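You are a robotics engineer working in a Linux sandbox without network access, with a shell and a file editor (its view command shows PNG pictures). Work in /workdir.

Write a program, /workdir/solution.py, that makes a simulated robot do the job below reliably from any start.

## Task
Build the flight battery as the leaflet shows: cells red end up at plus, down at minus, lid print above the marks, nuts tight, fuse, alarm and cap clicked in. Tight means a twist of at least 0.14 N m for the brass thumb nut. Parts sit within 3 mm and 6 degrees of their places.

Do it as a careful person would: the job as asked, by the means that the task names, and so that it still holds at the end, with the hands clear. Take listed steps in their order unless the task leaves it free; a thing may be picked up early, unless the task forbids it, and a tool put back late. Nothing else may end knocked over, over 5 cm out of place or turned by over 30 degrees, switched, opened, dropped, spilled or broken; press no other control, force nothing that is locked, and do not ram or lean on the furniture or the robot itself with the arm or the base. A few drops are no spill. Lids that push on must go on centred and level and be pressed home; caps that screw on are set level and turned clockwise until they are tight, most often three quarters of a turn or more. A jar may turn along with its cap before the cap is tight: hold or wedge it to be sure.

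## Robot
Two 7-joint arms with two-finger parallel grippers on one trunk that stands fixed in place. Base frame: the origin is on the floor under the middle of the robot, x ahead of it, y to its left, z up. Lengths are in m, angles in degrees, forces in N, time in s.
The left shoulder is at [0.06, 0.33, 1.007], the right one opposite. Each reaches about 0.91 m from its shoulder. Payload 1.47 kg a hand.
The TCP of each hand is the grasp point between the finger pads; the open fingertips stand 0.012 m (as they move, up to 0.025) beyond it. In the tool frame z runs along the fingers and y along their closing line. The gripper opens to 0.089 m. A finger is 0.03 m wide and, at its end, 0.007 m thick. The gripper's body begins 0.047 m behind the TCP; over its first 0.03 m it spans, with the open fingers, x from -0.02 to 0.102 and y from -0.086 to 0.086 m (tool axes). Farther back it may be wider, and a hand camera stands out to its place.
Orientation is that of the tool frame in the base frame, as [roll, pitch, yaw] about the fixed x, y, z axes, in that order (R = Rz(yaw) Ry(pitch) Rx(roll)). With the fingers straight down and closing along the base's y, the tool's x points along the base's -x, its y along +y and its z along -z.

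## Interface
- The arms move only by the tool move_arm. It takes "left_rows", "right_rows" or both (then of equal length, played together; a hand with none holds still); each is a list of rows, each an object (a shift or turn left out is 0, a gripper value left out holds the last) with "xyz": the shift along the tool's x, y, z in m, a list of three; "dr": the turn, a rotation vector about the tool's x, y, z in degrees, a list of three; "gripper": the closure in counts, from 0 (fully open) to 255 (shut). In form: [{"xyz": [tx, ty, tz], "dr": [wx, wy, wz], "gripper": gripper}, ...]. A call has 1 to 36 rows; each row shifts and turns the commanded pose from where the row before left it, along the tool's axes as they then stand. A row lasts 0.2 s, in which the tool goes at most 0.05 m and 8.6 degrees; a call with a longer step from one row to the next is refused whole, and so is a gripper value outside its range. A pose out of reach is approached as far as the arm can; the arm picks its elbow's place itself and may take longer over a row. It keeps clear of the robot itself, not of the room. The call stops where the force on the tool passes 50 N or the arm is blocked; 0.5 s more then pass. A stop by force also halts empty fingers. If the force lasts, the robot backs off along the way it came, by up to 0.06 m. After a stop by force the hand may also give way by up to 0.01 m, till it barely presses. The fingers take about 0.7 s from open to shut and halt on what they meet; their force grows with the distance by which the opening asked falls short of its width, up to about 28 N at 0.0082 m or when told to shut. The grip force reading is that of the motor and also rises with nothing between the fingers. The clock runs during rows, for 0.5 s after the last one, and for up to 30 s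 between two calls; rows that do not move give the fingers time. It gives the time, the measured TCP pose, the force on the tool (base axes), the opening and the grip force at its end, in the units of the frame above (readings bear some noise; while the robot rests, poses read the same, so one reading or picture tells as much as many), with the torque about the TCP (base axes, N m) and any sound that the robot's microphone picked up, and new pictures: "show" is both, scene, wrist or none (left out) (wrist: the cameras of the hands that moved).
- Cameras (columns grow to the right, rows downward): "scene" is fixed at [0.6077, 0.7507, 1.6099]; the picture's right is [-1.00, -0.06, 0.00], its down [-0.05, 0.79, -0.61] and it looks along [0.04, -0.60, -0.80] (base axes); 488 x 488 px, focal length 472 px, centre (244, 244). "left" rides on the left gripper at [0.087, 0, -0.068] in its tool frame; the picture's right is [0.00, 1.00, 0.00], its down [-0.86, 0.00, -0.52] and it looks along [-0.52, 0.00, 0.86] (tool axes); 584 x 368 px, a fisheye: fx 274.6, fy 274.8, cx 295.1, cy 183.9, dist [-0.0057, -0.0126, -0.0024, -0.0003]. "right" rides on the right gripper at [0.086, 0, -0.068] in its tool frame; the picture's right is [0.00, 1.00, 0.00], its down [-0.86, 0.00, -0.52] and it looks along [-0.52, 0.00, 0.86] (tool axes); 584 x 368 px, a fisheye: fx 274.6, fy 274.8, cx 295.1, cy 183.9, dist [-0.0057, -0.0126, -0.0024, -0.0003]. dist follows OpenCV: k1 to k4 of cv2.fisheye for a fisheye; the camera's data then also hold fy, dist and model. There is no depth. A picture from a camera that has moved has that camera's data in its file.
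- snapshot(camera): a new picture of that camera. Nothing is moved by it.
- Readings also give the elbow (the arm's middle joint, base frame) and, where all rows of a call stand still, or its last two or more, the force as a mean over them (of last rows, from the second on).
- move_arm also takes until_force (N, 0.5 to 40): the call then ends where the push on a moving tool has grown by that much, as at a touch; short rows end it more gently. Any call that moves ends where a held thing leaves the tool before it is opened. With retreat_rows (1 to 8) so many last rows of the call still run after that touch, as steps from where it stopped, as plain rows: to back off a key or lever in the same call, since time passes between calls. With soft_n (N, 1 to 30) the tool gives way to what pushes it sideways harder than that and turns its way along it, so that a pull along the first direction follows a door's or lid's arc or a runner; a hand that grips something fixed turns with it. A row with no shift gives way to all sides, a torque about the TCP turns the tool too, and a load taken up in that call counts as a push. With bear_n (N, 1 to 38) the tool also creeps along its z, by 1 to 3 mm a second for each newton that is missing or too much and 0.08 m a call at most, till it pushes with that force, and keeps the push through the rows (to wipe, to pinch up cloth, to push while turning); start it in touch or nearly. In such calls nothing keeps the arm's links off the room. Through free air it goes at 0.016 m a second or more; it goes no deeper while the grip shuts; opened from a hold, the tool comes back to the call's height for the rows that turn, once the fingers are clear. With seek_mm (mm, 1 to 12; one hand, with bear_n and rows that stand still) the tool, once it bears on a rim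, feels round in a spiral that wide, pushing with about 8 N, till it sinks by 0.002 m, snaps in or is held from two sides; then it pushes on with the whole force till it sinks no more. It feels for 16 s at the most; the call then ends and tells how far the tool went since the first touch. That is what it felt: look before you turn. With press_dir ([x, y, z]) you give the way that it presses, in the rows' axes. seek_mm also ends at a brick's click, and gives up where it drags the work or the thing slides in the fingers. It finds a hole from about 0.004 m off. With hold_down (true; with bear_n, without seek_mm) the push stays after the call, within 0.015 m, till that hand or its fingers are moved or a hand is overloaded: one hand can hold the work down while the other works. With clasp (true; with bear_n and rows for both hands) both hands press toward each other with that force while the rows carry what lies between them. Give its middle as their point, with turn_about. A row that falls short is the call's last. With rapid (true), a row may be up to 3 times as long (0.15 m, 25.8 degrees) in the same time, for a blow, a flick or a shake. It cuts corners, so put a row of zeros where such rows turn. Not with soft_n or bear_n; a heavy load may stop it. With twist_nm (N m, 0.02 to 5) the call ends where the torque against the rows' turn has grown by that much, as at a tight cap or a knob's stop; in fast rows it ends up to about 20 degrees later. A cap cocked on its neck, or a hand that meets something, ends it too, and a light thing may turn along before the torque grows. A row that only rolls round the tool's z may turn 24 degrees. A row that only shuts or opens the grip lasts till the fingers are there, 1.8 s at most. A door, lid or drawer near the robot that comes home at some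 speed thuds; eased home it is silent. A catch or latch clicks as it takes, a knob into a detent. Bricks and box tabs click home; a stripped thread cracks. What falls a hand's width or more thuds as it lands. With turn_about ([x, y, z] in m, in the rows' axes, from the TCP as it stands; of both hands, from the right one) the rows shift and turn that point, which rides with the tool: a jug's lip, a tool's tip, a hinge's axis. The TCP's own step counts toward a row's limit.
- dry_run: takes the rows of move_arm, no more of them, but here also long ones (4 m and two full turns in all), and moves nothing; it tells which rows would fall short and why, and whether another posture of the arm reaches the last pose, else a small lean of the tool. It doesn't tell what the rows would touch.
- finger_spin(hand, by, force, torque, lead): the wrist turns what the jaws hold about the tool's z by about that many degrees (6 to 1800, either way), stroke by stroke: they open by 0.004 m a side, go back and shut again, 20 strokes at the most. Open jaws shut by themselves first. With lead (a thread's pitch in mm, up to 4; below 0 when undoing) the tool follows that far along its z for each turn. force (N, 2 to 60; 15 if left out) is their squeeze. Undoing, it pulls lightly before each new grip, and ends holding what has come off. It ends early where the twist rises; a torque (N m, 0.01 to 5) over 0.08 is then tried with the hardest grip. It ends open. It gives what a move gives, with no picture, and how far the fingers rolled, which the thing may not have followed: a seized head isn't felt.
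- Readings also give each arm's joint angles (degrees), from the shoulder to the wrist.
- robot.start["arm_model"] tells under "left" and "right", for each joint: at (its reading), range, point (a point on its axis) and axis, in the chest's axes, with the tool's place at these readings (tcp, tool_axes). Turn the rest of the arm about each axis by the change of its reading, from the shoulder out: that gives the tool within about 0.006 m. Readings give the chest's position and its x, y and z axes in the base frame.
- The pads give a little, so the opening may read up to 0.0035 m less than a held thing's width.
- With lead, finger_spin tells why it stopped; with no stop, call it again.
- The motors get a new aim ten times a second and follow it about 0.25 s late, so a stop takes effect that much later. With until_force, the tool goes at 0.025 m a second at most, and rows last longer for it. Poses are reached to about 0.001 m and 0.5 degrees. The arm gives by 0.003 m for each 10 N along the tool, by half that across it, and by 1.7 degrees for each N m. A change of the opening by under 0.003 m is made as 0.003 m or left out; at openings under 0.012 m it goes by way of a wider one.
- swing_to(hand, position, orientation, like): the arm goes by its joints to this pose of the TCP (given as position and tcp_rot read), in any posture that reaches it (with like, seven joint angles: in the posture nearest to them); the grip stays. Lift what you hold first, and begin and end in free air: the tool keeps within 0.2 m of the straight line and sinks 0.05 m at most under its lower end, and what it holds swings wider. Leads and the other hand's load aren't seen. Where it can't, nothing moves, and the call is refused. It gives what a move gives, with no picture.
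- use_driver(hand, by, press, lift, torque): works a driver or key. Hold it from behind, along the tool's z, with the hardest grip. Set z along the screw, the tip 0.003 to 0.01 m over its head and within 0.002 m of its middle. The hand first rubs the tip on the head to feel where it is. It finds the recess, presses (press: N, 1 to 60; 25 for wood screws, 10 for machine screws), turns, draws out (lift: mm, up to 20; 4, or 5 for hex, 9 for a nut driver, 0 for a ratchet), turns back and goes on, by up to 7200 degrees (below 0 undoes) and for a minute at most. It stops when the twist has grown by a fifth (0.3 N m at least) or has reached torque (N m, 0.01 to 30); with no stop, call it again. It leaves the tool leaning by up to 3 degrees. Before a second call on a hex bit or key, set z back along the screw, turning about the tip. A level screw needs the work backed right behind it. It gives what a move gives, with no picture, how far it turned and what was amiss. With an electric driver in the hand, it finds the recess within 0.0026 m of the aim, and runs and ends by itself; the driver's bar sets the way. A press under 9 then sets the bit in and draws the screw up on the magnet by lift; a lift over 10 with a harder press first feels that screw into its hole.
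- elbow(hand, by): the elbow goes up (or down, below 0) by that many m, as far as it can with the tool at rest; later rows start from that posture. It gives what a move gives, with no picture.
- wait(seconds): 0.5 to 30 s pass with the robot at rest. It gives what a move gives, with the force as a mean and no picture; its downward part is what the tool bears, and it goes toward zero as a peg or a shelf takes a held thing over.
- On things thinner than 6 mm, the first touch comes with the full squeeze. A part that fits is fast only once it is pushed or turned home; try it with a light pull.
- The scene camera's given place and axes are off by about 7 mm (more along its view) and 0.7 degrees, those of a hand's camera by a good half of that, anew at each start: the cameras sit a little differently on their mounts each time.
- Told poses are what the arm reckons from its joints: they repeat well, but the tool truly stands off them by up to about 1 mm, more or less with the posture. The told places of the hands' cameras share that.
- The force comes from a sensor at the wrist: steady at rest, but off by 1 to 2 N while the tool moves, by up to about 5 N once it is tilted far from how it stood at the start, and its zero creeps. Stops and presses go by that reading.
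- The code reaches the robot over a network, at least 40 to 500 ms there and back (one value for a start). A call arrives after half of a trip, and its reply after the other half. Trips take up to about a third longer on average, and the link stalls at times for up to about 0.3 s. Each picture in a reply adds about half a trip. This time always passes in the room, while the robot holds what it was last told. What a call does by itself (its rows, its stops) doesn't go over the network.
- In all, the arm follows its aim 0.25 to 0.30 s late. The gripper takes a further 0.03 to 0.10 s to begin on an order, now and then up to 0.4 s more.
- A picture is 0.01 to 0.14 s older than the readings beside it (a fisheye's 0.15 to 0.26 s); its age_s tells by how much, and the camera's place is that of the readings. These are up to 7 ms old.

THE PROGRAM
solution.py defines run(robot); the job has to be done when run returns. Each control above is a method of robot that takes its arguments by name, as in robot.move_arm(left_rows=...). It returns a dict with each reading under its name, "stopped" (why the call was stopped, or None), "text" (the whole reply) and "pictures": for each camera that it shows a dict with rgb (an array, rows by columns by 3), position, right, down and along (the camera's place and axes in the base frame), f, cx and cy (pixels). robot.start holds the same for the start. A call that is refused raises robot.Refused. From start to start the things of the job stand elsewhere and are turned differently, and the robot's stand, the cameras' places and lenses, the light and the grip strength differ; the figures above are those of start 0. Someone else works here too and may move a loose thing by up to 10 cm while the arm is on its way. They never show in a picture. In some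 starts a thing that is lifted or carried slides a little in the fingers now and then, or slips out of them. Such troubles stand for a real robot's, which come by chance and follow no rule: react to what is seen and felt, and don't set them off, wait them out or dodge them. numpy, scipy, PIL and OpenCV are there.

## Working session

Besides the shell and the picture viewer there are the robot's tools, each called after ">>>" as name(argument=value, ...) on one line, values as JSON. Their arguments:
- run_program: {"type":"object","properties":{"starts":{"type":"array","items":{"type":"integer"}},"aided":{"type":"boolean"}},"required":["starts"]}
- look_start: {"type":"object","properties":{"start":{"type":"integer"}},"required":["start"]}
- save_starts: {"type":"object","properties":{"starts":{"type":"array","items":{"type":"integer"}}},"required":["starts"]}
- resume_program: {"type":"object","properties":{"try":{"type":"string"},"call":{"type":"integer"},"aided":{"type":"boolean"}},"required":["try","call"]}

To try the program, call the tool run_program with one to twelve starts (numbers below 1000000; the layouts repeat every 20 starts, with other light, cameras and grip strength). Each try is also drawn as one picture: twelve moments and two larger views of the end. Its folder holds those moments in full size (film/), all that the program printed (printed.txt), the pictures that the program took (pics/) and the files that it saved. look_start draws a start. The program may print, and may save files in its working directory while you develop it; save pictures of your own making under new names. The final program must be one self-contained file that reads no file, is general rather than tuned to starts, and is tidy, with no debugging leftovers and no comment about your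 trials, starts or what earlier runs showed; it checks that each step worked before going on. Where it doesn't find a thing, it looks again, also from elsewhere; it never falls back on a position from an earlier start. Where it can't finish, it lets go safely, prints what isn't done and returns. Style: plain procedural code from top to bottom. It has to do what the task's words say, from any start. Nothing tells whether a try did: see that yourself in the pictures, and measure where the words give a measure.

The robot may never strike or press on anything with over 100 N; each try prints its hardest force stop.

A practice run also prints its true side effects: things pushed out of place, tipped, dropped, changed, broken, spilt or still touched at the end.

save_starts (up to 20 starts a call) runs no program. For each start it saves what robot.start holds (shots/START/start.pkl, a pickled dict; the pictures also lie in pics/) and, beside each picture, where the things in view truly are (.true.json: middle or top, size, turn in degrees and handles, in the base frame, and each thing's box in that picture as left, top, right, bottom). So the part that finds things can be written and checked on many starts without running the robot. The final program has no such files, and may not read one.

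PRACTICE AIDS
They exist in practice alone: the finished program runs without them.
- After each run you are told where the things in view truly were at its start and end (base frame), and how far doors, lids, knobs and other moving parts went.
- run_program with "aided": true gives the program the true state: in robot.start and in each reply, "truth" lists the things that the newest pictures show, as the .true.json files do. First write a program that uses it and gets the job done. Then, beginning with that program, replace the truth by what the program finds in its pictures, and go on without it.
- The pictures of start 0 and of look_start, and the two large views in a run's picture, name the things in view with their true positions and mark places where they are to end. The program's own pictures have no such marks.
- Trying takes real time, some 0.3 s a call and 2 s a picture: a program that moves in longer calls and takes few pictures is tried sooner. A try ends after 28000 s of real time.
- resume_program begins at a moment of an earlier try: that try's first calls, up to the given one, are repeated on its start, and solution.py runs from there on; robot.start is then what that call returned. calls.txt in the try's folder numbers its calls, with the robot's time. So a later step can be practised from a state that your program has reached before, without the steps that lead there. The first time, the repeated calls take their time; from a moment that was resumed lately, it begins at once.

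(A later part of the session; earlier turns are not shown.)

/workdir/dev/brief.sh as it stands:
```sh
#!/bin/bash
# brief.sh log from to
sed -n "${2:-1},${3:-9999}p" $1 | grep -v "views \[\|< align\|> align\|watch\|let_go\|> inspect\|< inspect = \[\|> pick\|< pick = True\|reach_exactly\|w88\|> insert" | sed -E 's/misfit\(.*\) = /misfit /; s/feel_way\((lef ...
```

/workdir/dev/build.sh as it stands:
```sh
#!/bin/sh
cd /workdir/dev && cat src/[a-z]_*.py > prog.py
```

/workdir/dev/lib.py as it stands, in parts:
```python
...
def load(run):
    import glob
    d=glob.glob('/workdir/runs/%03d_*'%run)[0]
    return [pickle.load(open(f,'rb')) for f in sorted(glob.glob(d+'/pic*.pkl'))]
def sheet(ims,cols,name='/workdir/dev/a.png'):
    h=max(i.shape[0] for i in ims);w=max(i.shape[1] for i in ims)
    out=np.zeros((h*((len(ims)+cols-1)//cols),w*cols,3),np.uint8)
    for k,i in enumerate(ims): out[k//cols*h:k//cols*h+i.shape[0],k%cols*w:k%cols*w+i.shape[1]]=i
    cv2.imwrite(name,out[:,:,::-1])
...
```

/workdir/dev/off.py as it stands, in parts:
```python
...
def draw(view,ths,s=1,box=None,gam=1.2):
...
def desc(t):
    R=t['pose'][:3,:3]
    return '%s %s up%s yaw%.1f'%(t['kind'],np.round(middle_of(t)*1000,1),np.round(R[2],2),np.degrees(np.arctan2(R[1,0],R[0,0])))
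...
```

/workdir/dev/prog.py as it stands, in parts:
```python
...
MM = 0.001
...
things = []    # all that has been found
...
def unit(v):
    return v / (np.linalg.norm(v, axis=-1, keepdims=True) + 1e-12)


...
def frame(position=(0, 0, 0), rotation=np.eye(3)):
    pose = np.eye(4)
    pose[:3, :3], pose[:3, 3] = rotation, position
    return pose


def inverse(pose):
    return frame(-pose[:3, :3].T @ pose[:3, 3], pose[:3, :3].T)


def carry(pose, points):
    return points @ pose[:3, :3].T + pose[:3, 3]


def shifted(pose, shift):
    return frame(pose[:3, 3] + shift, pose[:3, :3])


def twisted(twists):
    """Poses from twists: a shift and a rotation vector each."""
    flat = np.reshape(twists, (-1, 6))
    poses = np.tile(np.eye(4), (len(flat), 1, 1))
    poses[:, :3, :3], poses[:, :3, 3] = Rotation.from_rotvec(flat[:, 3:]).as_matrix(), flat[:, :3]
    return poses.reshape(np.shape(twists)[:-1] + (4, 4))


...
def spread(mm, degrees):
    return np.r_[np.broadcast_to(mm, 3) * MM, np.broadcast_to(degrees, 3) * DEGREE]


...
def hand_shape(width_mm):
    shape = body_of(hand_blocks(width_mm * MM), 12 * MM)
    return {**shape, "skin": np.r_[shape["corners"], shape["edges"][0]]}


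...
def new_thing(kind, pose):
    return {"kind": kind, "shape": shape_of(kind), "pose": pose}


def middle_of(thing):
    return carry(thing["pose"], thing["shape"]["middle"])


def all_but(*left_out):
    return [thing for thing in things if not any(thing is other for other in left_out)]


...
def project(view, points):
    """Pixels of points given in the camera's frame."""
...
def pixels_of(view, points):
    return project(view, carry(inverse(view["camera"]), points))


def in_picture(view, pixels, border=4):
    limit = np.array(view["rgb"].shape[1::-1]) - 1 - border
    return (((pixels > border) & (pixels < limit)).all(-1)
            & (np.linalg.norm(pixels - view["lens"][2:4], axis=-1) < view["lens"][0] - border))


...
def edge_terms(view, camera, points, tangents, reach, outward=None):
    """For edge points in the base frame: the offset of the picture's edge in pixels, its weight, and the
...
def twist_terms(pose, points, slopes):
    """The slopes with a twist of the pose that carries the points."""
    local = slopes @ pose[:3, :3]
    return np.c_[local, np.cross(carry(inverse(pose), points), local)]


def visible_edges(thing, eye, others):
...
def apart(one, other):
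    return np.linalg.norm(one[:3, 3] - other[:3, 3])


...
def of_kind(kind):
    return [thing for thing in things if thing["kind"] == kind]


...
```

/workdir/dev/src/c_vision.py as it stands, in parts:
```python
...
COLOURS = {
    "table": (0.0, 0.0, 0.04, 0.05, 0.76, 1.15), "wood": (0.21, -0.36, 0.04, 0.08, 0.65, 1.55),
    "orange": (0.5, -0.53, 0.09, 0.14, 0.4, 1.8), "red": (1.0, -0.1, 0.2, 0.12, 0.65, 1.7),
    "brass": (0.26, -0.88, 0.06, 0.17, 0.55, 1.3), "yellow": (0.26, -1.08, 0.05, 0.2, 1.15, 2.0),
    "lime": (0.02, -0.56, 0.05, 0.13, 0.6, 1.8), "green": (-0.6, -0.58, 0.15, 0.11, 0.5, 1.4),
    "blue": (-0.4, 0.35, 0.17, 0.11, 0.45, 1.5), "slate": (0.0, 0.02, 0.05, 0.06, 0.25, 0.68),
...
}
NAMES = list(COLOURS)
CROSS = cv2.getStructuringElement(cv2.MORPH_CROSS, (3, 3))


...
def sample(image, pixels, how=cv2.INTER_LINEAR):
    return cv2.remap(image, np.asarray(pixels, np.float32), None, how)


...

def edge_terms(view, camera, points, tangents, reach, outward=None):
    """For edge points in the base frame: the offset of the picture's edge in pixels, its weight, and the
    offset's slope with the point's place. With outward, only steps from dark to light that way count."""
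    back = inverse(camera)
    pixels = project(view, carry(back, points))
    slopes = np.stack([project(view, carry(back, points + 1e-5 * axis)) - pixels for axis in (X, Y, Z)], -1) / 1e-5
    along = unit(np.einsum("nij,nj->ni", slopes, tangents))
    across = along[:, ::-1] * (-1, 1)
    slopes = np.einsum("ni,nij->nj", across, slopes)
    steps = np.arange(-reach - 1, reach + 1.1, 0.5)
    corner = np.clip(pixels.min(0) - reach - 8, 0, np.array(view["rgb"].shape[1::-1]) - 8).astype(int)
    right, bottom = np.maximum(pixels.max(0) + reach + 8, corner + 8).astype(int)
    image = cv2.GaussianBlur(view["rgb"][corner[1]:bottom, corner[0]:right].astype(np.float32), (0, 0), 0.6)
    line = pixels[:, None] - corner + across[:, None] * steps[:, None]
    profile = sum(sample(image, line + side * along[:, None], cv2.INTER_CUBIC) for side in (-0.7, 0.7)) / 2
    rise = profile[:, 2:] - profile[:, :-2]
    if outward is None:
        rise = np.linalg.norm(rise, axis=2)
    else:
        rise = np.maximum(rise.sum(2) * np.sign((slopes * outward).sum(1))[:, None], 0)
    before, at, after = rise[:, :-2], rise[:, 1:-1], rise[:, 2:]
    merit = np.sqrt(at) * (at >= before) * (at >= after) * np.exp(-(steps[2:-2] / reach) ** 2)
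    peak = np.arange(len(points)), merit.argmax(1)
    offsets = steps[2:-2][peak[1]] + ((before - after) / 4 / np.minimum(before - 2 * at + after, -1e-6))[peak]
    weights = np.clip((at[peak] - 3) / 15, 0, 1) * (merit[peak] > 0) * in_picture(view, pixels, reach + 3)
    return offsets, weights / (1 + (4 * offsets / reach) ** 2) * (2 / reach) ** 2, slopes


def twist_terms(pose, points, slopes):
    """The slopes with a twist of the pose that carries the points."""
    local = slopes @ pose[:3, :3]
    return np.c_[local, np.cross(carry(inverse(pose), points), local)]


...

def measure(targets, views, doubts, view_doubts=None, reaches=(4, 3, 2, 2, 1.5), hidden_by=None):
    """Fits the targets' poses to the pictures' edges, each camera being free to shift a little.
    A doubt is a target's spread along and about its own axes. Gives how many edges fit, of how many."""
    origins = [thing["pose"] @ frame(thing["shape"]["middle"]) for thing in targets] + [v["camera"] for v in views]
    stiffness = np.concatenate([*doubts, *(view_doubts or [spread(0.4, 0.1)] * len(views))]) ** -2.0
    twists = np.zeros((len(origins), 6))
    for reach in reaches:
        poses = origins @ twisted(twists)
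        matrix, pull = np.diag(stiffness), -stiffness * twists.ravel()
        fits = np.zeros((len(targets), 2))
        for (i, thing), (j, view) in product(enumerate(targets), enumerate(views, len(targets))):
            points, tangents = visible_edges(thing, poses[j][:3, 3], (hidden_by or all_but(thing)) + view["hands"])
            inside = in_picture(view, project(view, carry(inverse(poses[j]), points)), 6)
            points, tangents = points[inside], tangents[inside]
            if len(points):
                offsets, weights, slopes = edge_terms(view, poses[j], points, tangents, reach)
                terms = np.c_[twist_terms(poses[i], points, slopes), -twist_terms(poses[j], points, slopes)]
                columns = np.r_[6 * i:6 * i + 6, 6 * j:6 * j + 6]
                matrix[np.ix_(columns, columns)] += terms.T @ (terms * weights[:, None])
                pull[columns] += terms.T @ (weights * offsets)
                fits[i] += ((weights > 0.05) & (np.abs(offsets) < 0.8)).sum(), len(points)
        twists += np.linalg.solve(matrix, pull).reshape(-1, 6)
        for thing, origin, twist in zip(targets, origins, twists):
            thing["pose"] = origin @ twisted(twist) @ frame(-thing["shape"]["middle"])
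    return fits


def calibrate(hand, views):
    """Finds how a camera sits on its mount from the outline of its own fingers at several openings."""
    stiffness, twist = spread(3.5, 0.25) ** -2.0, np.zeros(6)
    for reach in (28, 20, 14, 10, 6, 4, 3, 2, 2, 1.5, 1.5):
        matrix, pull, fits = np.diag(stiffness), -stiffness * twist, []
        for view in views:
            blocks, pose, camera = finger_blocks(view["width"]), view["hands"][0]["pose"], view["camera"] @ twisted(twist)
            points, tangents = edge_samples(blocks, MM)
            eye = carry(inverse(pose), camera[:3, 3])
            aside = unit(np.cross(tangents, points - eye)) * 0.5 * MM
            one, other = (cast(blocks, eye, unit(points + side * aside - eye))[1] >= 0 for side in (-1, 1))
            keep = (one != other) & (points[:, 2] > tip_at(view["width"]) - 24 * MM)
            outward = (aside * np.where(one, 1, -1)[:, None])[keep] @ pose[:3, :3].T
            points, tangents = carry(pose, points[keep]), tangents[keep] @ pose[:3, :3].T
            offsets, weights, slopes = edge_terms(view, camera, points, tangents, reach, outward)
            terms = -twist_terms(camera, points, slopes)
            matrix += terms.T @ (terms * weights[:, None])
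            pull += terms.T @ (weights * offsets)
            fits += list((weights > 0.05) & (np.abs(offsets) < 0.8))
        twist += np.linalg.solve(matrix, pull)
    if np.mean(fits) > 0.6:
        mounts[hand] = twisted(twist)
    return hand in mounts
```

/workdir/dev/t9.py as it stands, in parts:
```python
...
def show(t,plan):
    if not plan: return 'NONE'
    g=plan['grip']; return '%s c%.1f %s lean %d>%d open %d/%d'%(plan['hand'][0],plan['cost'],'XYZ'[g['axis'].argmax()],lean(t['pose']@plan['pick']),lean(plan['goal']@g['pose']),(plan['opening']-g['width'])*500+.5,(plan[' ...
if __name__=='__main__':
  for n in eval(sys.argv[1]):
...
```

```bash
cd /workdir/runs/009_start0; /workdir/dev/brief.sh log.txt 521 625;  /workdir/dev/brief.sh log.txt 730 800
```

```text
 549 779 > fit_part(seat(grid [ 0. 0. 69.]))
 562 800 < plan_transfer(grid[ 739.1 -294.5 759.4] up[-0. 0.01 1. ] yaw-92.2 arr [0.0, 0.0] True) = plan(right c0.1 Y place lean 0 open 44/44) 3s
 567 810 measure#60 pick grid 350/413 d[ 0.87 -0.32 -1.22] r[-0.4 0.6 0. ]
 567 810 measure#61 pick grid 1665/1984 d[ 0.79 -0.09 -0.57] r[-0.1 -0.1 -0. ]
 568 810 . right [ 739. -294.3 822.1] F [0.1, -0.3, -0.5] w43.9 
 570 813 . right [ 739.3 -294.3 777.4] F [0.1, -0.3, -0.2] w43.9 
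 571 816 . right [ 740.2 -294.4 772.5] F [0.1, -0.3, -0.2] w43.9 
 571 818 < feel [ 739.8 -294.6 772.1] 0.0004 
 572 818 . right [ 740.3 -294.6 773.1] F [-0.1, -0.3, 2.1] w27.6 
 581 836 measure#62 grid 593/799 d[0.18 0.69 1.12] r[-0.2 0. -0.2]; base 285/408 d[ 0.65 0.04 -0.09] r[ 0.1 -0.2 -0.2]
 581 836 < misfit 0.0012 
 587 842 measure#63 grid 618/840 d[ 0.23 0.42 -0.75] r[ 0.1 0.3 -0. ]; base 281/388 d[ 0.37 0.65 -0.37] r[ 0.1 -0.2 0. ]
 587 842 < misfit 0.0005 
 591 846 . right [604.6 -1.8 889.2] F [-0.1, -0.3, -0.3] w27.6 
 591 848 < feel [605.5 -1.5 890.2] -0.0011 
 594 849 measure#64 grid 577/800 d[-0.1 0.35 0.11] r[ 0.3 -0.1 0.1]; base 264/368 d[0.04 0.51 0.04] r[ 0.2 0. -0. ]
 594 849 < misfit 0.0014 
 600 855 measure#65 grid 608/816 d[-0.07 -0.44 -0.59] r[0.3 0.1 0.1]; base 279/376 d[-0.29 0.11 -0.09] r[ 0.2 -0.1 -0. ]
 600 855 < misfit 0.0006 
 604 859 . right [605. -1.4 838.1] F [0.0, -0.3, -0.6] w27.6 
 605 863 . right [605.6 -1. 836. ] F [-0.4, -0.6, 0.2] w27.6 stopped in row 6 (right hand): the force on the tool changed by as much as was asked; the commanded pose now lies on the row's li
 605 865 < feel [605.6 -1.1 832.7] 0.0033 
 606 865 . right [605.7 -0.9 836. ] F [-0.1, -0.3, -0.1] w43.7 
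 607 868 < insert = True 
 607 868 < fit_part = True 6s
 607 868 > fit_part(seat(link [-50. 0. 5.]))
 619 889 < plan_transfer(link[ 494.5 -240.8 747.3] up[ 0. -0.02 1. ] yaw98.3 arr [0.0, 0.0] True) = plan(right c0.4 Y place lean 0 open 21/21) 3s
 623 897 measure#66 pick link 226/248 d[0.14 0.07 1.1 ] r[ 1. -0.8 0.3]
 623 897 measure#67 pick link 860/1046 d[0.08 0.44 0.4 ] r[ 0.5 -0.6 0.5]
 624 897 . right [ 493.3 -240.9 819.8] F [-0.2, -0.3, -0.1] w21.1 
 626 900 . right [ 493.7 -240.5 776. ] F [-0.2, -0.2, 0.0] w21.1 
 627 903 . right [ 493.8 -240.7 770.8] F [0.0, -0.3, 0.0] w21.1 
 627 905 < feel [ 494. -240.7 770.9] -0.0001 
 628 905 . right [ 493.9 -240.7 770.9] F [-0.2, -0.5, 0.1] w6.0 
 633 915 travel FAILED left P[507.6 -26.7 840.5] z[ 0.71 -0.5 -0.5 ] x[0.68 0.31 0.66]
 638 923 measure#68 link 184/245 d[ 0.19 1.11 -0.92] r[-0.3 -0.2 0.1]; grid 504/622 d[ 0.05 -0.28 0.21] r[-0.1 0.3 0.2]
 638 923 < misfit 0.0019 
 644 929 measure#69 link 147/239 d[-0.02 -0.02 -0.15] r[ 0.7 -0.1 0. ]; grid 482/616 d[ 0.22 0.23 -0.09] r[-0.1 0.2 -0.3]
 644 929 < misfit 0.0003 
 648 933 . right [606.9 -51.8 855.7] F [0.0, -0.3, -0.3] w6.0 
 648 935 < feel [606.8 -51.1 855.3] 0.0004 
 651 936 measure#70 link 127/208 d[0.07 0.02 0.49] r[-0.1 -0.1 0.1]; grid 464/589 d[-0.08 0.19 0.44] r[-0.1 0.1 0. ]
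 651 936 < misfit 0.0009 
 657 941 measure#71 link 131/214 d[ 0.09 -0.44 -0.05] r[ 0.4 -0. 0.1]; grid 474/589 d[-0.19 -0.14 0.13] r[-0.1 0. -0. ]
 657 941 < misfit 0.0005 
 661 945 . right [606.5 -50.4 849.6] F [-0.2, -0.1, -0.4] w6.0 
 662 946 . right [606.8 -50.3 847.2] F [-0.2, -0.4, 0.4] w6.0 stopped in row 7 (right hand): the force on the tool changed by as much as was asked; the commanded pose now lies on the row's l
 662 949 < feel [606.5 -50.4 843.5] 0.0037 
 663 949 . right [606.7 -50.4 847.1] F [-0.3, -0.4, -0.2] w22.1 
 664 952 < insert = True 3s
 664 952 < fit_part = True 7s
 778 1120 > fit_part(seat(panel [ 0. -16. 5.]))
 790 1139 < plan_transfer(panel[782.5 248.5 793.1] up[ 0. 0.02 -1. ] yaw-95.5 arr [0.0, 0.0] True) = plan(left c3.4 Y place lean 0 open 19/8) 
 794 1146 measure#84 pick panel 106/135 d[ 1.15 -0.29 0.24] r[ 0. -0.4 -0.1]
 794 1146 measure#85 pick panel 363/450 d[ 1.09 -0.27 0.29] r[ 0.1 -0.3 -0.1]
 795 1146 . left [774.9 249.1 901.2] F [-0.3, 0.1, -0.4] w18.7 
 797 1149 . left [781.6 248.9 857.1] F [-0.2, 0.1, -0.2] w18.7 
 798 1152 . left [782. 248. 851.2] F [-0.2, 0.2, -0.3] w18.7 
 798 1154 < feel [781.9 248.3 851.6] -0.0004 
 799 1154 . left [780.9 248.1 851.2] F [-1.4, 0.3, -0.1] w3.6 
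 804 1166 travel FAILED right P[523.8 -71.2 828.4] z[ 0.59 0.74 -0.31] x[ 0.65 -0.21 0.73]
 804 1166 travel FAILED right P[504.9 -44.2 828.4] z[ 0.81 0.5 -0.31] x[ 0.54 -0.42 0.73]
 808 1172 measure#86 panel 129/141 d[ 0.2 -0.32 -0.3 ] r[ 0.6 0. -0.2]; base 309/373 d[-0.74 -0.85 -0.99] r[ 0.2 -0.4 -0. ]
 808 1172 < misfit 0.0028 
 814 1177 measure#87 panel 143/150 d[-0.02 -0.09 0.21] r[-0. 0.1 0.2]; base 331/373 d[-0.29 -0.07 -0.2 ] r[ 0.2 -0.1 0.2]
 814 1177 < misfit 0.0007 
 818 1181 . left [589.7 -1.7 939.7] F [-0.1, 0.1, -1.2] w2.9 
 818 1183 < feel [589.5 -1.2 940.3] -0.0006 
 819 1183 . left [589.8 -0.4 907.7] F [-0.3, 0.0, -1.1] w2.9 
 820 1186 . left [589.1 -1.6 902. ] F [-0.2, 0.0, -1.2] w2.9 
 820 1188 < feel [589.3 -1.1 901.3] 0.0007 
 823 1190 measure#88 panel 185/203 d[-0.16 -1.24 0.82] r[-0.9 -0.2 -0.3]; base 276/342 d[ 0.82 -0.23 -1.02] r[-0.1 -0.4 -0.2]
 823 1190 < misfit 0.0019 
 829 1195 measure#89 panel 181/203 d[ 0.42 -0.59 1.42] r[-0.1 -0.3 0.1]; base 248/333 d[ 0.67 -0. 0.48] r[ 0. -0.3 0.2]
 829 1195 < misfit 0.0005 
 833 1199 . left [590.5 0.3 897.2] F [-0.5, 0.2, -0.7] w2.9 stopped in row 3 (left hand): the force on the tool changed by as much as was asked; the commanded pose now lies on the row's line
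 833 1200 < feel [590.2 -0.3 841.4] 0.0558 
 837 1202 measure#90 panel 186/210 d[ 0.11 -0.01 -0.05] r[0.5 0.3 0.1]; base 240/299 d[ 0.19 -0.22 0.03] r[ 0. -0.1 0.2]
 837 1202 < misfit 0.0015 
 843 1208 measure#91 panel 189/217 d[-0.01 -0.11 0.03] r[ 0.1 0.1 -0. ]; base 237/298 d[ 0.26 -0.15 -0.18] r[ 0. -0.1 0.1]
 843 1208 < misfit 0.0006 
 847 1212 . left [589.5 -0.7 849.7] F [-1.4, -1.2, 0.4] w3.2 stopped in row 17 (left hand): the force on the tool changed by as much as was asked; the commanded pose now lies on the row's li
 847 1216 < feel [590.1 -0.2 841.1] 0.0086 
 851 1221 measure#92 panel 184/216 d[-0.06 -0.73 0.57] r[-0.2 -0.2 0. ]; base 208/300 d[ 1.33 0.27 -0.51] r[-0. -0.2 -0.1]
 851 1221 < misfit 0.0019 
 857 1227 measure#93 panel 189/210 d[-0.46 -0.7 1.61] r[0.3 0.8 0.1]; base 189/291 d[ 1.74 0.43 -1.82] r[ 0. -0.4 0. ]
 857 1227 < misfit 0.0021 
```

```bash
cd /workdir/dev; cat > show.py <<'E'
# show.py run_dir scale radius m40 v12 ... : overlays of measures (m) or views (v) into a.png
from off import *
def rundir(s): return glob.glob('/workdir/runs/%s*'%s)[0] if '_' not in s else glob.glob('/workdir/runs/%s_start%s'%tuple(s.split('_')))[0]
def load_view(d,i):
    v=pickle.load(open('%s/view%03d.pkl'%(d,i),'rb')); v['rgb']=cv2.imdecode(v['png'],1)
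    v['hands']=[{'kind':'hand','pose':p,'shape':hand_shape(round(w/MM))} for p,w in v['hands']]
    v['hands'][0]['shape']={**v['hands'][0]['shape'],'blocks':v['hands'][0]['shape']['blocks'][:-4]}
    return v
def load_meas(d,i):
    m=pickle.load(open('%s/meas%03d.pkl'%(d,i),'rb')); V=[load_view(d,k) for k in m['views']]
    T=[new_thing(k,p) for k,b,p in m['targets']]; things[:]=[new_thing(k,p) for k,p in m['things'] if not any(k==t['kind'] and apart(p,t['pose'])<0.005 for t in T)]+T
    return m,V,T
def overlay(v,T,s,r,centre):
    im=draw(v,[],s,(centre,r) if r else None,1.4); lo=np.round(pixels_of(v,centre)).astype(int)-r if r else np.zeros(2)
    for t in T:
        pts,tan=visible_edges(t,v['camera'][:3,3],all_but(t)+v['hands'])
        if not len(pts): continue
        uv=((pixels_of(v,pts)-lo+0.5)*s-0.5).round().astype(int); ok=(uv>=0).all(1)&(uv[:,0]<im.shape[1]-1)&(uv[:,1]<im.shape[0]-1)
        for a in(0,1): im[uv[ok,1]+a,uv[ok,0]]=(0,255,255)
    return im
def refit_cameras(V,T,doubt=spread(2,0.4)):
    for v in V:
        tw=np.zeros(6); st=doubt**-2.0
        for reach in(7,5,3,2,1.5):
            cam=v['camera']@twisted(tw); M=np.diag(st); p=-st*tw
            for t in T:
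                pts,tan=visible_edges(t,cam[:3,3],all_but(t)+v['hands']); k=in_picture(v,project(v,carry(inverse(cam),pts)),6)
                if k.any():
                    o,w,sl=edge_terms(v,cam,pts[k],tan[k],reach); J=-twist_terms(cam,pts[k],sl); M+=J.T@(J*w[:,None]); p+=J.T@(w*o)
            tw+=np.linalg.solve(M,p)
        v['camera']=v['camera']@twisted(tw); print('view',v['id'],'shift',tw[:3]*1000,np.degrees(tw[3:]))
if __name__=='__main__':
    d=rundir(sys.argv[1]); s=float(sys.argv[2]); r=int(sys.argv[3]); ims=[]
    for a in sys.argv[4:]:
        if a[0]=='m':
            m,V,T=load_meas(d,int(a[1:])); refit_cameras(V[1:],T)
            ims+=[overlay(v,T,s,r,middle_of(T[0])) for v in V]
        else:
            i,_,k=a[1:].partition(':'); v=load_view(d,int(i)); things[:]=[new_thing(*x) for x in v['things']]
            c=min(of_kind(k),key=lambda t:np.linalg.norm(pixels_of(v,middle_of(t))-(292,184))) if k else None
            ims.append(overlay(v,things if a[0]=='v' else [],s,r if k else 0,middle_of(c) if k else np.zeros(3)))
    lib.sheet(ims,max(1,min(len(ims),1400//ims[0].shape[1])))
E
python show.py 009 2 150 m43 m88
```

```text
view 89 shift [-1.61  0.84  0.78] [ 0.31 -0.02  0.62]
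view 173 shift [-0.09 -1.14  1.61] [-0.04 -0.11 -0.05]
```

View /workdir/dev/a.png

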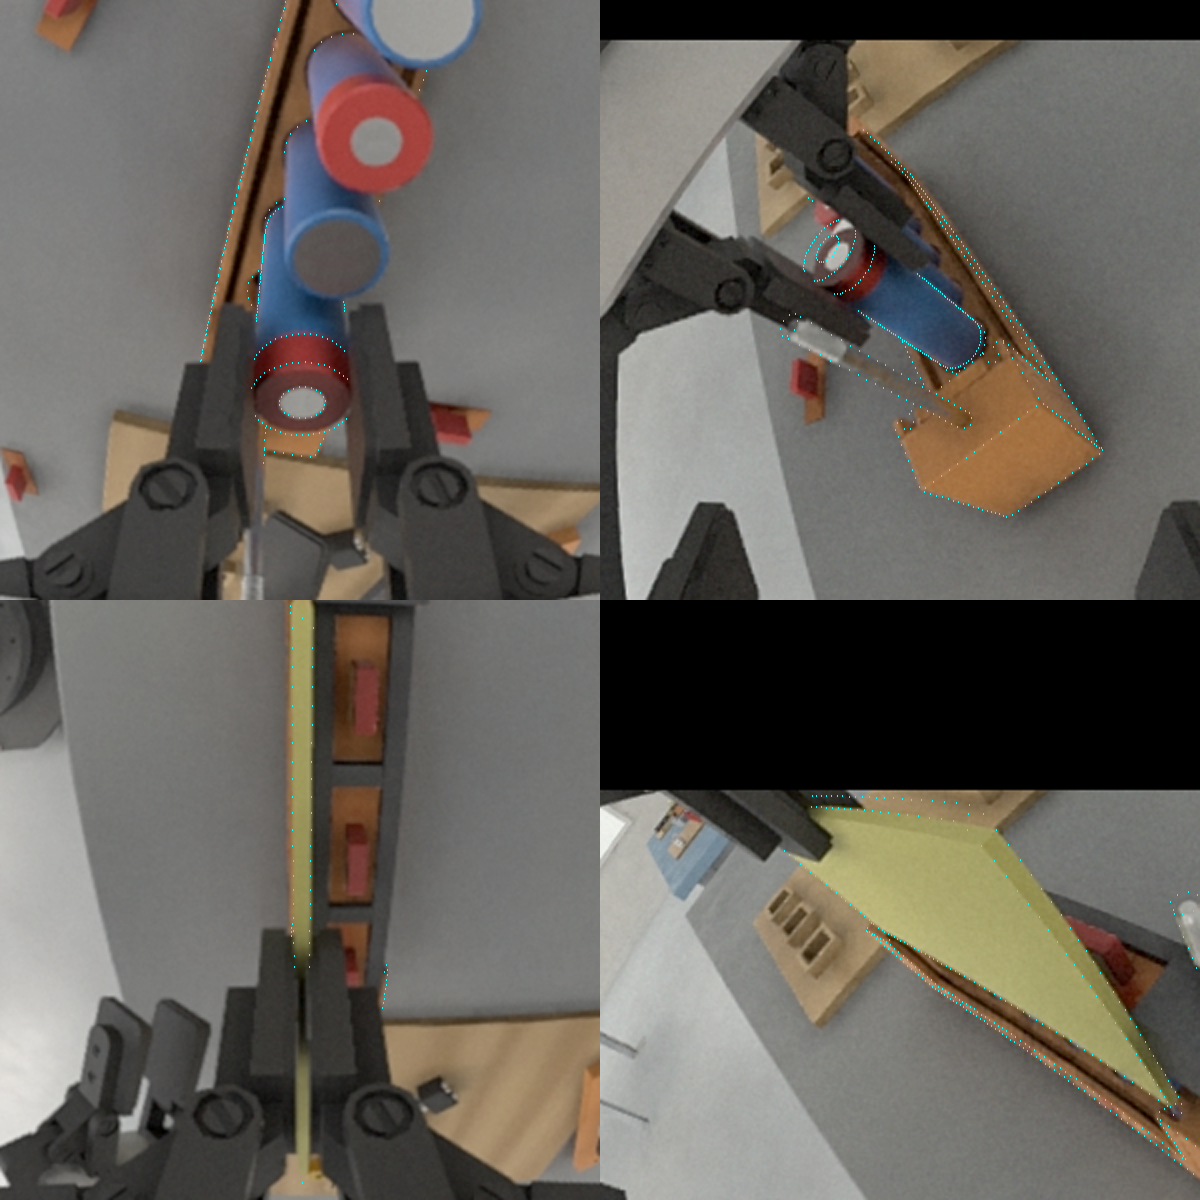

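```bash
cd /workdir/dev; cat > t11.py <<'E'
from show import *
d=rundir(sys.argv[1]); ids=eval(sys.argv[2])
V=[load_view(d,i) for i in ids]
for v in V: v['others']=[new_thing(*x) for x in v['things'] if x[0]!='base']
base=new_thing('base',[p for k,p in V[-1]['things'] if k=='base'][0])
piv=frame(carry(inverse(CAMERA),np.array([0,0,0.012])))
n=len(V); tw=np.zeros((3+n,6)); o=base['pose'].copy()
st=np.concatenate([spread((5,5,0.5),(0.05,0.05,3)),spread(0.15,0.5),spread(0.15,0.5)]+[spread(0.4,0.08)]*n)**-2.0
for reach in(7,5,4,3,2,2,1.5,1.5):
    M=np.diag(st); p=-st*tw.ravel(); base['pose']=o@twisted(tw[0]); res=[]
    for j,v in enumerate(V):
        h=1+HANDS.index(v['hand']); mid=v['camera']@piv@twisted(tw[h]); cam=mid@inverse(piv)@twisted(tw[3+j])
        pts,tan=visible_edges(base,cam[:3,3],v['others']+v['hands']); k=in_picture(v,project(v,carry(inverse(cam),pts)),6); pts,tan=pts[k],tan[k]
        off,w,sl=edge_terms(v,cam,pts,tan,reach); w=w*min(1,60/max(len(w),1))
        J=np.c_[twist_terms(base['pose'],pts,sl),-twist_terms(mid,pts,sl),-twist_terms(cam,pts,sl)]; c=np.r_[0:6,6*h:6*h+6,18+6*j:24+6*j]
        M[np.ix_(c,c)]+=J.T@(J*w[:,None]); p[c]+=J.T@(w*off); res.append((len(w),(np.abs(off)<.8).mean(),np.sqrt((w*off**2).sum()/w.sum())))
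    tw+=np.linalg.solve(M,p).reshape(-1,6)
sc=np.r_[1000,1000,1000,57.3,57.3,57.3]; sd=np.sqrt(np.diag(np.linalg.inv(M))).reshape(-1,6)
print(desc(base)); print(tw[:3]*sc); print(sd[:3]*sc)
for v,t,r in zip(V,tw[3:],res): print(v['id'],v['hand'][0],t*sc,np.round(r,2))
E
python t11.py 009 '[20,21,22,23,27,28,29,30,31,32]'; grep "views" ../runs/009_start0/log.txt | sed -n '30,60p' | cut -c12-60 | tr -d ' ' | tr '\n' ' '
```

```text
base [605.4  -0.3 800.5] up[-0. -0.  1.] yaw-90.1
[[ 0.24  0.39 -0.06  0.   -0.01  0.04]
 [ 0.   -0.03  0.01 -0.15 -0.01  0.09]
 [ 0.02 -0.05  0.02 -0.17  0.06  0.13]]
[[0.22 0.23 0.21 0.05 0.05 0.13]
 [0.14 0.14 0.14 0.13 0.11 0.14]
 [0.14 0.14 0.14 0.1  0.11 0.13]]
20 r [ 0.06  0.36  0.12 -0.07  0.    0.01] [568.     0.81   0.32]
21 r [ 0.23 -0.55  0.05  0.08  0.04  0.02] [579.     0.56   0.46]
22 r [-0.32 -0.3  -0.08  0.05 -0.06  0.  ] [565.     0.76   0.44]
23 l [-0.38 -0.18 -0.01  0.02 -0.05  0.  ] [514.     0.66   0.41]
27 l [ 0.12  0.06  0.04 -0.01  0.03 -0.01] [317.     0.9    0.23]
28 r [ 0.08  0.05  0.01 -0.01  0.01 -0.01] [557.     0.83   0.33]
29 l [ 0.17 -0.   -0.01 -0.    0.02 -0.  ] [219.     0.87   0.26]
30 r [ 0.05  0.05  0.02 -0.01  0.01 -0.01] [557.     0.82   0.34]
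31 l [ 0.13 -0.1   0.08  0.01  0.01  0.01] [193.     0.82   0.28]
32 r [ 0.01  0.03  0.   -0.01  0.   -0.01] [464.     0.84   0.32]
views[(33,'l'),(34,'r')] views[(35,'l'),(36,'r')] views[(37,'l'),(38,'r')] views[(39,'l')] views[(40,'l')] views[(41,'l')] views[(42,'l')] views[(43,'l')] views[(44,'l')] views[(45,'l')] views[(46,'l')] views[(47,'l')] views[(48,'l')] views[(49,'l')] views[(50,'l'),(51,'r')] views[(52,'l'),(53,'r')] views[(54,'l'),(55,'r')] views[(56,'l'),(57,'r')] views[(58,'l'),(59,'r')] views[(60,'l'),(61,'r')] views[(62,'l'),(63,'r')] views[(64,'l')] views[(65,'l')] views[(66,'l')] views[(67,'l'),(68,'r')] views[(69,'l'),(70,'r')] views[(71,'l'),(72,'r')] views[(73,'l'),(74,'r')] views[(75,'l'),(76,'r')] views[(77,'l'),(78,'r')] views[(79,'l')] 
```

```bash
cd /workdir/dev; python t11.py 009 '[20,22,23,28,34,51,70,89,91,88]' | cut -c1-100; cat > t12.py <<'E'
from show import *
d=rundir('009')
m,V,T=load_meas(d,43); v=V[1]; base=T[1]
refit_cameras([v],[base],spread(2,0.15))
a=overlay(v,T,4,85,carry(base['pose'],np.array([0.06,0,0.07])))
v2=load_view(d,21); things[:]=[base]; refit_cameras([v2],[base],spread(2,0.15))
b=overlay(v2,[base],2,170,middle_of(base))
lib.sheet([a,b],2)
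E
python t12.py
```

```text
base [605.   -1.2 800.8] up[-0.01  0.    1.  ] yaw-89.7
[[-0.9   0.65 -0.85  0.01 -0.   -0.11]
 [-0.   -0.02  0.02 -0.09  0.02  0.17]
 [ 0.02 -0.1  -0.03  0.27 -0.48  0.27]]
[[0.24 0.24 0.23 0.05 0.05 0.13]
 [0.14 0.15 0.14 0.27 0.2  0.14]
 [0.14 0.14 0.14 0.11 0.1  0.12]]
20 r [ 0.06  0.12  0.   -0.02 -0.    0.02] [565.     0.45   0.57]
22 r [ 0.17  0.22 -0.07 -0.03  0.02 -0.  ] [563.     0.82   0.35]
23 l [-0.44 -0.02 -0.03 -0.   -0.05  0.  ] [515.     0.61   0.46]
28 r [ 0.17  0.04 -0.18 -0.01  0.03  0.01] [556.     0.42   0.55]
34 r [ 0.37  0.09 -0.29 -0.02  0.06 -0.  ] [460.     0.45   0.55]
51 r [-0.18 -0.31  0.07  0.04 -0.04 -0.01] [483.     0.7    0.41]
70 r [-0.3  -0.36  0.06  0.03 -0.05 -0.03] [384.     0.74   0.39]
89 r [-0.07 -0.26  0.08  0.04 -0.01  0.01] [335.     0.43   0.64]
91 r [-0.08 -0.27  0.1   0.04 -0.01  0.01] [335.     0.44   0.62]
88 l [ 0.44 -0.1   0.16  0.01  0.06  0.  ] [155.     0.86   0.33]
view 89 shift [-1.68  0.35 -1.71] [0.24 0.   0.21]
view 21 shift [ 2.04 -1.01 -2.24] [-0.05  0.19  0.08]
```

View /workdir/dev/a.png

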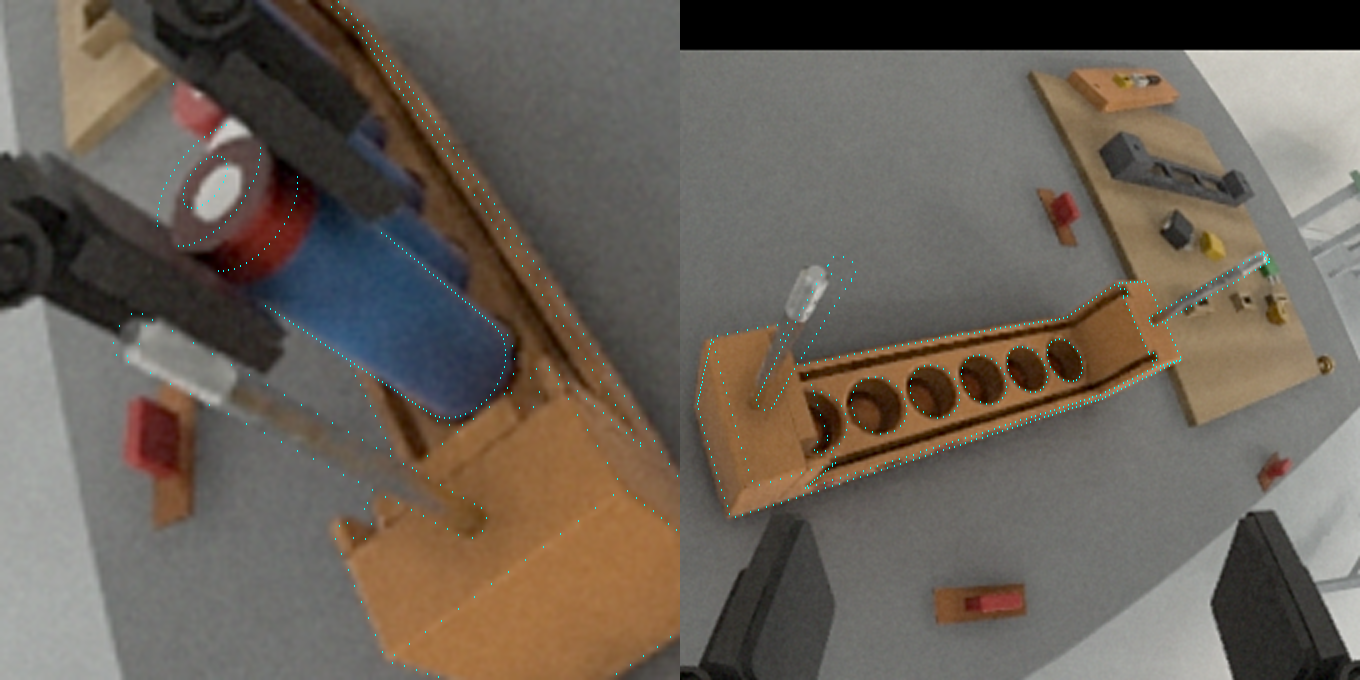

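```bash
cd /workdir/dev; python - <<'E'
s=open('src/c_vision.py').read()
a=s.index('def edge_terms'); b=s.index('def twist_terms')
s=s[:a]+'''def common_shift(rise, across, steps, reach):
    """For each edge point, its offset under the one shift of the whole outline that meets most edges."""
    shifts = np.mgrid[-reach:reach + 0.1, -reach:reach + 0.1].reshape(2, -1)
    shifts = shifts[:, np.hypot(*shifts) <= reach]
    columns = np.round((across @ shifts - steps[0]) / (steps[1] - steps[0])).astype(int)
    met = np.take_along_axis(np.sqrt(np.minimum(rise, 60)), columns, 1).mean(0)
    return across @ shifts[:, (met * (1 - 0.08 * (shifts ** 2).sum(0) / reach ** 2)).argmax()]


def edge_terms(view, camera, points, tangents, reach, outward=None):
    """For edge points in the base frame: the offset of the picture's edge in pixels, its weight, and the
    offset's slope with the point's place. With outward, only steps from dark to light that way count."""
    back = inverse(camera)
    pixels = project(view, carry(back, points))
    slopes = np.stack([project(view, carry(back, points + 1e-5 * axis)) - pixels for axis in (X, Y, Z)], -1) / 1e-5
    along = unit(np.einsum("nij,nj->ni", slopes, tangents))
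    across = along[:, ::-1] * (-1, 1)
    slopes = np.einsum("ni,nij->nj", across, slopes)
    steps = np.arange(-reach - 1, reach + 1.1, 0.5)
    corner = np.clip(pixels.min(0) - reach - 8, 0, np.array(view["rgb"].shape[1::-1]) - 8).astype(int)
    right, bottom = np.maximum(pixels.max(0) + reach + 8, corner + 8).astype(int)
    image = cv2.GaussianBlur(view["rgb"][corner[1]:bottom, corner[0]:right].astype(np.float32), (0, 0), 0.6)
    line = pixels[:, None] - corner + across[:, None] * steps[:, None]
    profile = sum(sample(image, line + side * along[:, None], cv2.INTER_CUBIC) for side in (-0.7, 0.7)) / 2
    rise = profile[:, 2:] - profile[:, :-2]
    if outward is None:
        rise = np.linalg.norm(rise, axis=2)
    else:
        rise = np.maximum(rise.sum(2) * np.sign((slopes * outward).sum(1))[:, None], 0)
    before, at, after, steps = rise[:, :-2], rise[:, 1:-1], rise[:, 2:], steps[2:-2]
    likely, window = np.zeros(len(points)), reach
    if reach > 4 and outward is None:
        likely, window = common_shift(at, across, steps, reach), 2 + reach / 4
    merit = np.sqrt(at) * (at >= before) * (at >= after) * np.exp(-((steps - likely[:, None]) / window) ** 2)
    peak = np.arange(len(points)), merit.argmax(1)
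    offsets = steps[peak[1]] + ((before - after) / 4 / np.minimum(before - 2 * at + after, -1e-6))[peak]
    weights = np.clip((at[peak] - 3) / 15, 0, 1) * (merit[peak] > 0) * in_picture(view, pixels, reach + 3)
    return offsets, weights / (1 + (4 * (offsets - likely) / window) ** 2) * (2 / window) ** 2, slopes


'''+s[b:]
a=s.index('def measure'); b=s.index('def calibrate')
s=s[:a]+'''def measure(targets, views, doubts, view_doubts=None, reaches=(4, 3, 2, 2, 1.5), axes=None, hidden_by=None):
    """Fits the targets' poses to the pictures' edges, each camera being free to shift a little. A doubt is
    a target's spread along and about the given axes, else the base's. Gives how many edges fit, of how many."""
    origins = [frame(middle_of(thing), rotation) for thing, rotation in zip(targets, axes or [np.eye(3)] * len(targets))]
    offsets_of = [inverse(origin) @ thing["pose"] for origin, thing in zip(origins, targets)]
    origins += [view["camera"] for view in views]
    stiffness = np.concatenate([*doubts, *(view_doubts or [spread(0.4, 0.1)] * len(views))]) ** -2.0
    twists = np.zeros((len(origins), 6))
    for reach in reaches:
        poses = origins @ twisted(twists)
        matrix, pull = np.diag(stiffness), -stiffness * twists.ravel()
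        fits = np.zeros((len(targets), 2))
        for (i, thing), (j, view) in product(enumerate(targets), enumerate(views, len(targets))):
            points, tangents = visible_edges(thing, poses[j][:3, 3], (hidden_by or all_but(thing)) + view["hands"])
            inside = in_picture(view, project(view, carry(inverse(poses[j]), points)), 6)
            points, tangents = points[inside], tangents[inside]
            if len(points):
                offsets, weights, slopes = edge_terms(view, poses[j], points, tangents, reach)
                fits[i] += ((weights > 0.05) & (np.abs(offsets) < 0.8)).sum(), len(points)
                weights = weights * WORTH / (WORTH + len(points))
                terms = np.c_[twist_terms(poses[i], points, slopes), -twist_terms(poses[j], points, slopes)]
                columns = np.r_[6 * i:6 * i + 6, 6 * j:6 * j + 6]
                matrix[np.ix_(columns, columns)] += terms.T @ (terms * weights[:, None])
                pull[columns] += terms.T @ (weights * offsets)
        twists += np.linalg.solve(matrix, pull).reshape(-1, 6)
        for thing, origin, twist, offset in zip(targets, origins, twists, offsets_of):
            thing["pose"] = origin @ twisted(twist) @ offset
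    return fits


'''+s[b:]
s=s.replace('NAMES = list(COLOURS)\n','NAMES = list(COLOURS)\nWORTH = 120  # edge points err alike, so a body counts for no more than this many in one picture\n')
open('src/c_vision.py','w').write(s)
E
./build.sh; cat > t13.py <<'E'
# convergence test of the station measure under perturbed starts
from show import *
d=rundir(sys.argv[1]); rng=np.random.default_rng(0)
for i in eval(sys.argv[2]):
    m,V,T=load_meas(d,i); th,host=T; P0=[t['pose'] for t in T]; R=[]; F=[]
    tool_R=V[0]['hands'][0]['pose'][:3,:3]
    for k in range(6):
        for t,p in zip(T,P0): t['pose']=shifted(p,rng.normal(size=3)*(1.2*MM if k else 0)*(1,1,0.5))
        f=measure(T,V,[spread((1.5,1.5,1.5),(0.5,3,0.7)),spread((2,2,0.7),(0.2,0.2,1))],[spread(0.15,0.05),spread(1.5,0.3)],eval(sys.argv[3]),[tool_R,np.eye(3)])
        rel=inverse(host['pose'])@th['pose']; low=th['shape']['middle']-np.sign(rel[2,2])*th['shape']['half']*Z
        R.append(np.r_[carry(rel,low)*1000,np.degrees(rel[:2,2]*np.sign(rel[2,2])),np.degrees(np.arctan(rel[1,0]/rel[0,0]))*(th['kind']!='cell')]); F.append(f[:,0]/f[:,1])
    R=np.array(R); print(i,th['kind'],np.median(R,0),'range',np.ptp(R,axis=0).round(1),'fit',np.min(F,0),np.max(F,0))
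E
python t13.py 009 '[8,9,10,11,12,13,40,41,42,43,44,45,48,62,63,64,65,68,69,70,71,86,87,88,89,90,91]' '(9,5,3,2,2,1.5)'
```

```text
8 cell [-62.6    1.83  90.47  -0.1   -1.08   0.  ] range [0.2 0.1 0.2 0.2 0.  0. ] fit [0.73 0.83] [0.78 0.85]
9 cell [-62.84  -0.09  86.15   0.27  -0.07   0.  ] range [0.3 0.1 0.8 0.3 0.1 0. ] fit [0.73 0.82] [0.8  0.82]
10 cell [-63.32   0.26  20.6    1.47   0.02   0.  ] range [0.3 0.1 0.2 0.1 0.1 0. ] fit [0.81 0.8 ] [0.85 0.81]
11 cell [-62.62  -0.01  20.99   0.24   0.2    0.  ] range [0.2 0.1 0.2 0.2 0.1 0. ] fit [0.82 0.81] [0.85 0.83]
12 cell [-63.66   0.37  21.26   0.68   0.26   0.  ] range [0.1 0.  0.2 0.1 0.  0. ] fit [0.83 0.81] [0.87 0.83]
13 cell [-62.72  -0.53  20.88   0.5    0.11   0.  ] range [0.3 0.1 0.2 0.1 0.1 0. ] fit [0.84 0.8 ] [0.88 0.82]
40 cell [36.2  -0.29 93.94 -0.42 -0.12  0.  ] range [2.5 2.8 1.9 0.5 0.2 0. ] fit [0.71 0.59] [0.82 0.84]
41 cell [36.37 -3.2  85.63 -0.13  0.26  0.  ] range [0.9 0.2 0.4 0.2 0.1 0. ] fit [0.66 0.61] [0.68 0.64]
42 cell [37.98 -0.38 85.81  0.19  0.18  0.  ] range [0.2 0.  0.1 0.1 0.  0. ] fit [0.75 0.8 ] [0.77 0.82]
43 cell [36.82 -2.75 17.6   0.41  0.28  0.  ] range [3.  3.  1.6 1.1 0.4 0. ] fit [0.61 0.4 ] [0.71 0.8 ]
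44 cell [39.24  0.03 18.35  1.26  0.3   0.  ] range [2.3 2.8 1.  0.6 0.4 0. ] fit [0.64 0.45] [0.76 0.79]
45 cell [36.25 -3.45 19.58  1.58  0.66  0.  ] range [6.6 3.6 6.6 3.5 1.3 0. ] fit [0.64 0.44] [0.71 0.8 ]
48 cell [31.58 -3.67 20.47  2.18  0.14  0.  ] range [1.  0.2 1.3 1.4 0.3 0. ] fit [0.65 0.71] [0.7  0.72]
62 grid [ -1.24  -0.18 137.94  -0.14   0.19   0.08] range [0.8 2.5 1.  0.3 0.1 0.6] fit [0.71 0.58] [0.75 0.7 ]
63 grid [  0.15   0.36 129.66   0.03   0.58   0.19] range [0.7 0.5 0.8 0.4 0.2 0.3] fit [0.67 0.71] [0.75 0.75]
64 grid [  0.13  -0.69 123.21  -0.02  -0.49   0.16] range [0.1 0.5 0.9 0.1 0.1 0.1] fit [0.71 0.7 ] [0.72 0.74]
65 grid [ -0.01   0.   123.67  -0.13   0.27  -0.27] range [0.4 5.1 1.3 0.4 0.2 0.6] fit [0.55 0.56] [0.73 0.75]
68 link [-48.05  -0.66  24.28   0.07   0.58  -0.43] range [0.4 0.3 0.2 0.7 0.2 0.5] fit [0.74 0.79] [0.8  0.81]
69 link [-49.47   0.12  20.49  -1.19   0.33   0.77] range [0.2 0.1 0.2 0.4 0.1 0.1] fit [0.71 0.78] [0.73 0.79]
70 link [-50.84  -0.65  14.52   0.06   0.63  -0.03] range [0.3 0.4 0.3 0.2 0.1 0.2] fit [0.6  0.78] [0.62 0.79]
71 link [-50.35  -0.05  14.03  -0.06  -0.07   0.01] range [0.5 0.8 0.6 0.6 0.1 0.3] fit [0.62 0.79] [0.7  0.81]
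86 panel [ -2.64 -14.78 110.12   0.6    0.74   0.21] range [0.8 0.2 1.  0.3 0.2 0.1] fit [0.91 0.82] [0.94 0.84]
87 panel [ -0.72 -16.05 104.03   0.17   0.23   0.1 ] range [0.8 0.2 0.9 0.2 0.1 0.1] fit [0.94 0.88] [0.96 0.88]
88 panel [  1.54 -16.84  62.05  -0.53   0.1    0.04] range [2.  0.8 3.  1.2 0.5 0.1] fit [0.84 0.75] [0.95 0.82]
89 panel [  0.34 -15.92  60.29  -0.1    0.17  -0.11] range [0.8 0.5 1.7 0.5 0.5 0. ] fit [0.86 0.69] [0.9  0.81]
90 panel [ -1.28 -17.24  59.48   0.75   0.93   0.31] range [1.5 4.4 1.3 0.5 1.2 0.5] fit [0.86 0.35] [0.9  0.79]
91 panel [ -1.54 -17.56  57.82  -0.18   0.81  -0.17] range [1.9 4.6 1.5 2.5 2.  0.9] fit [0.67 0.38] [0.95 0.76]
```

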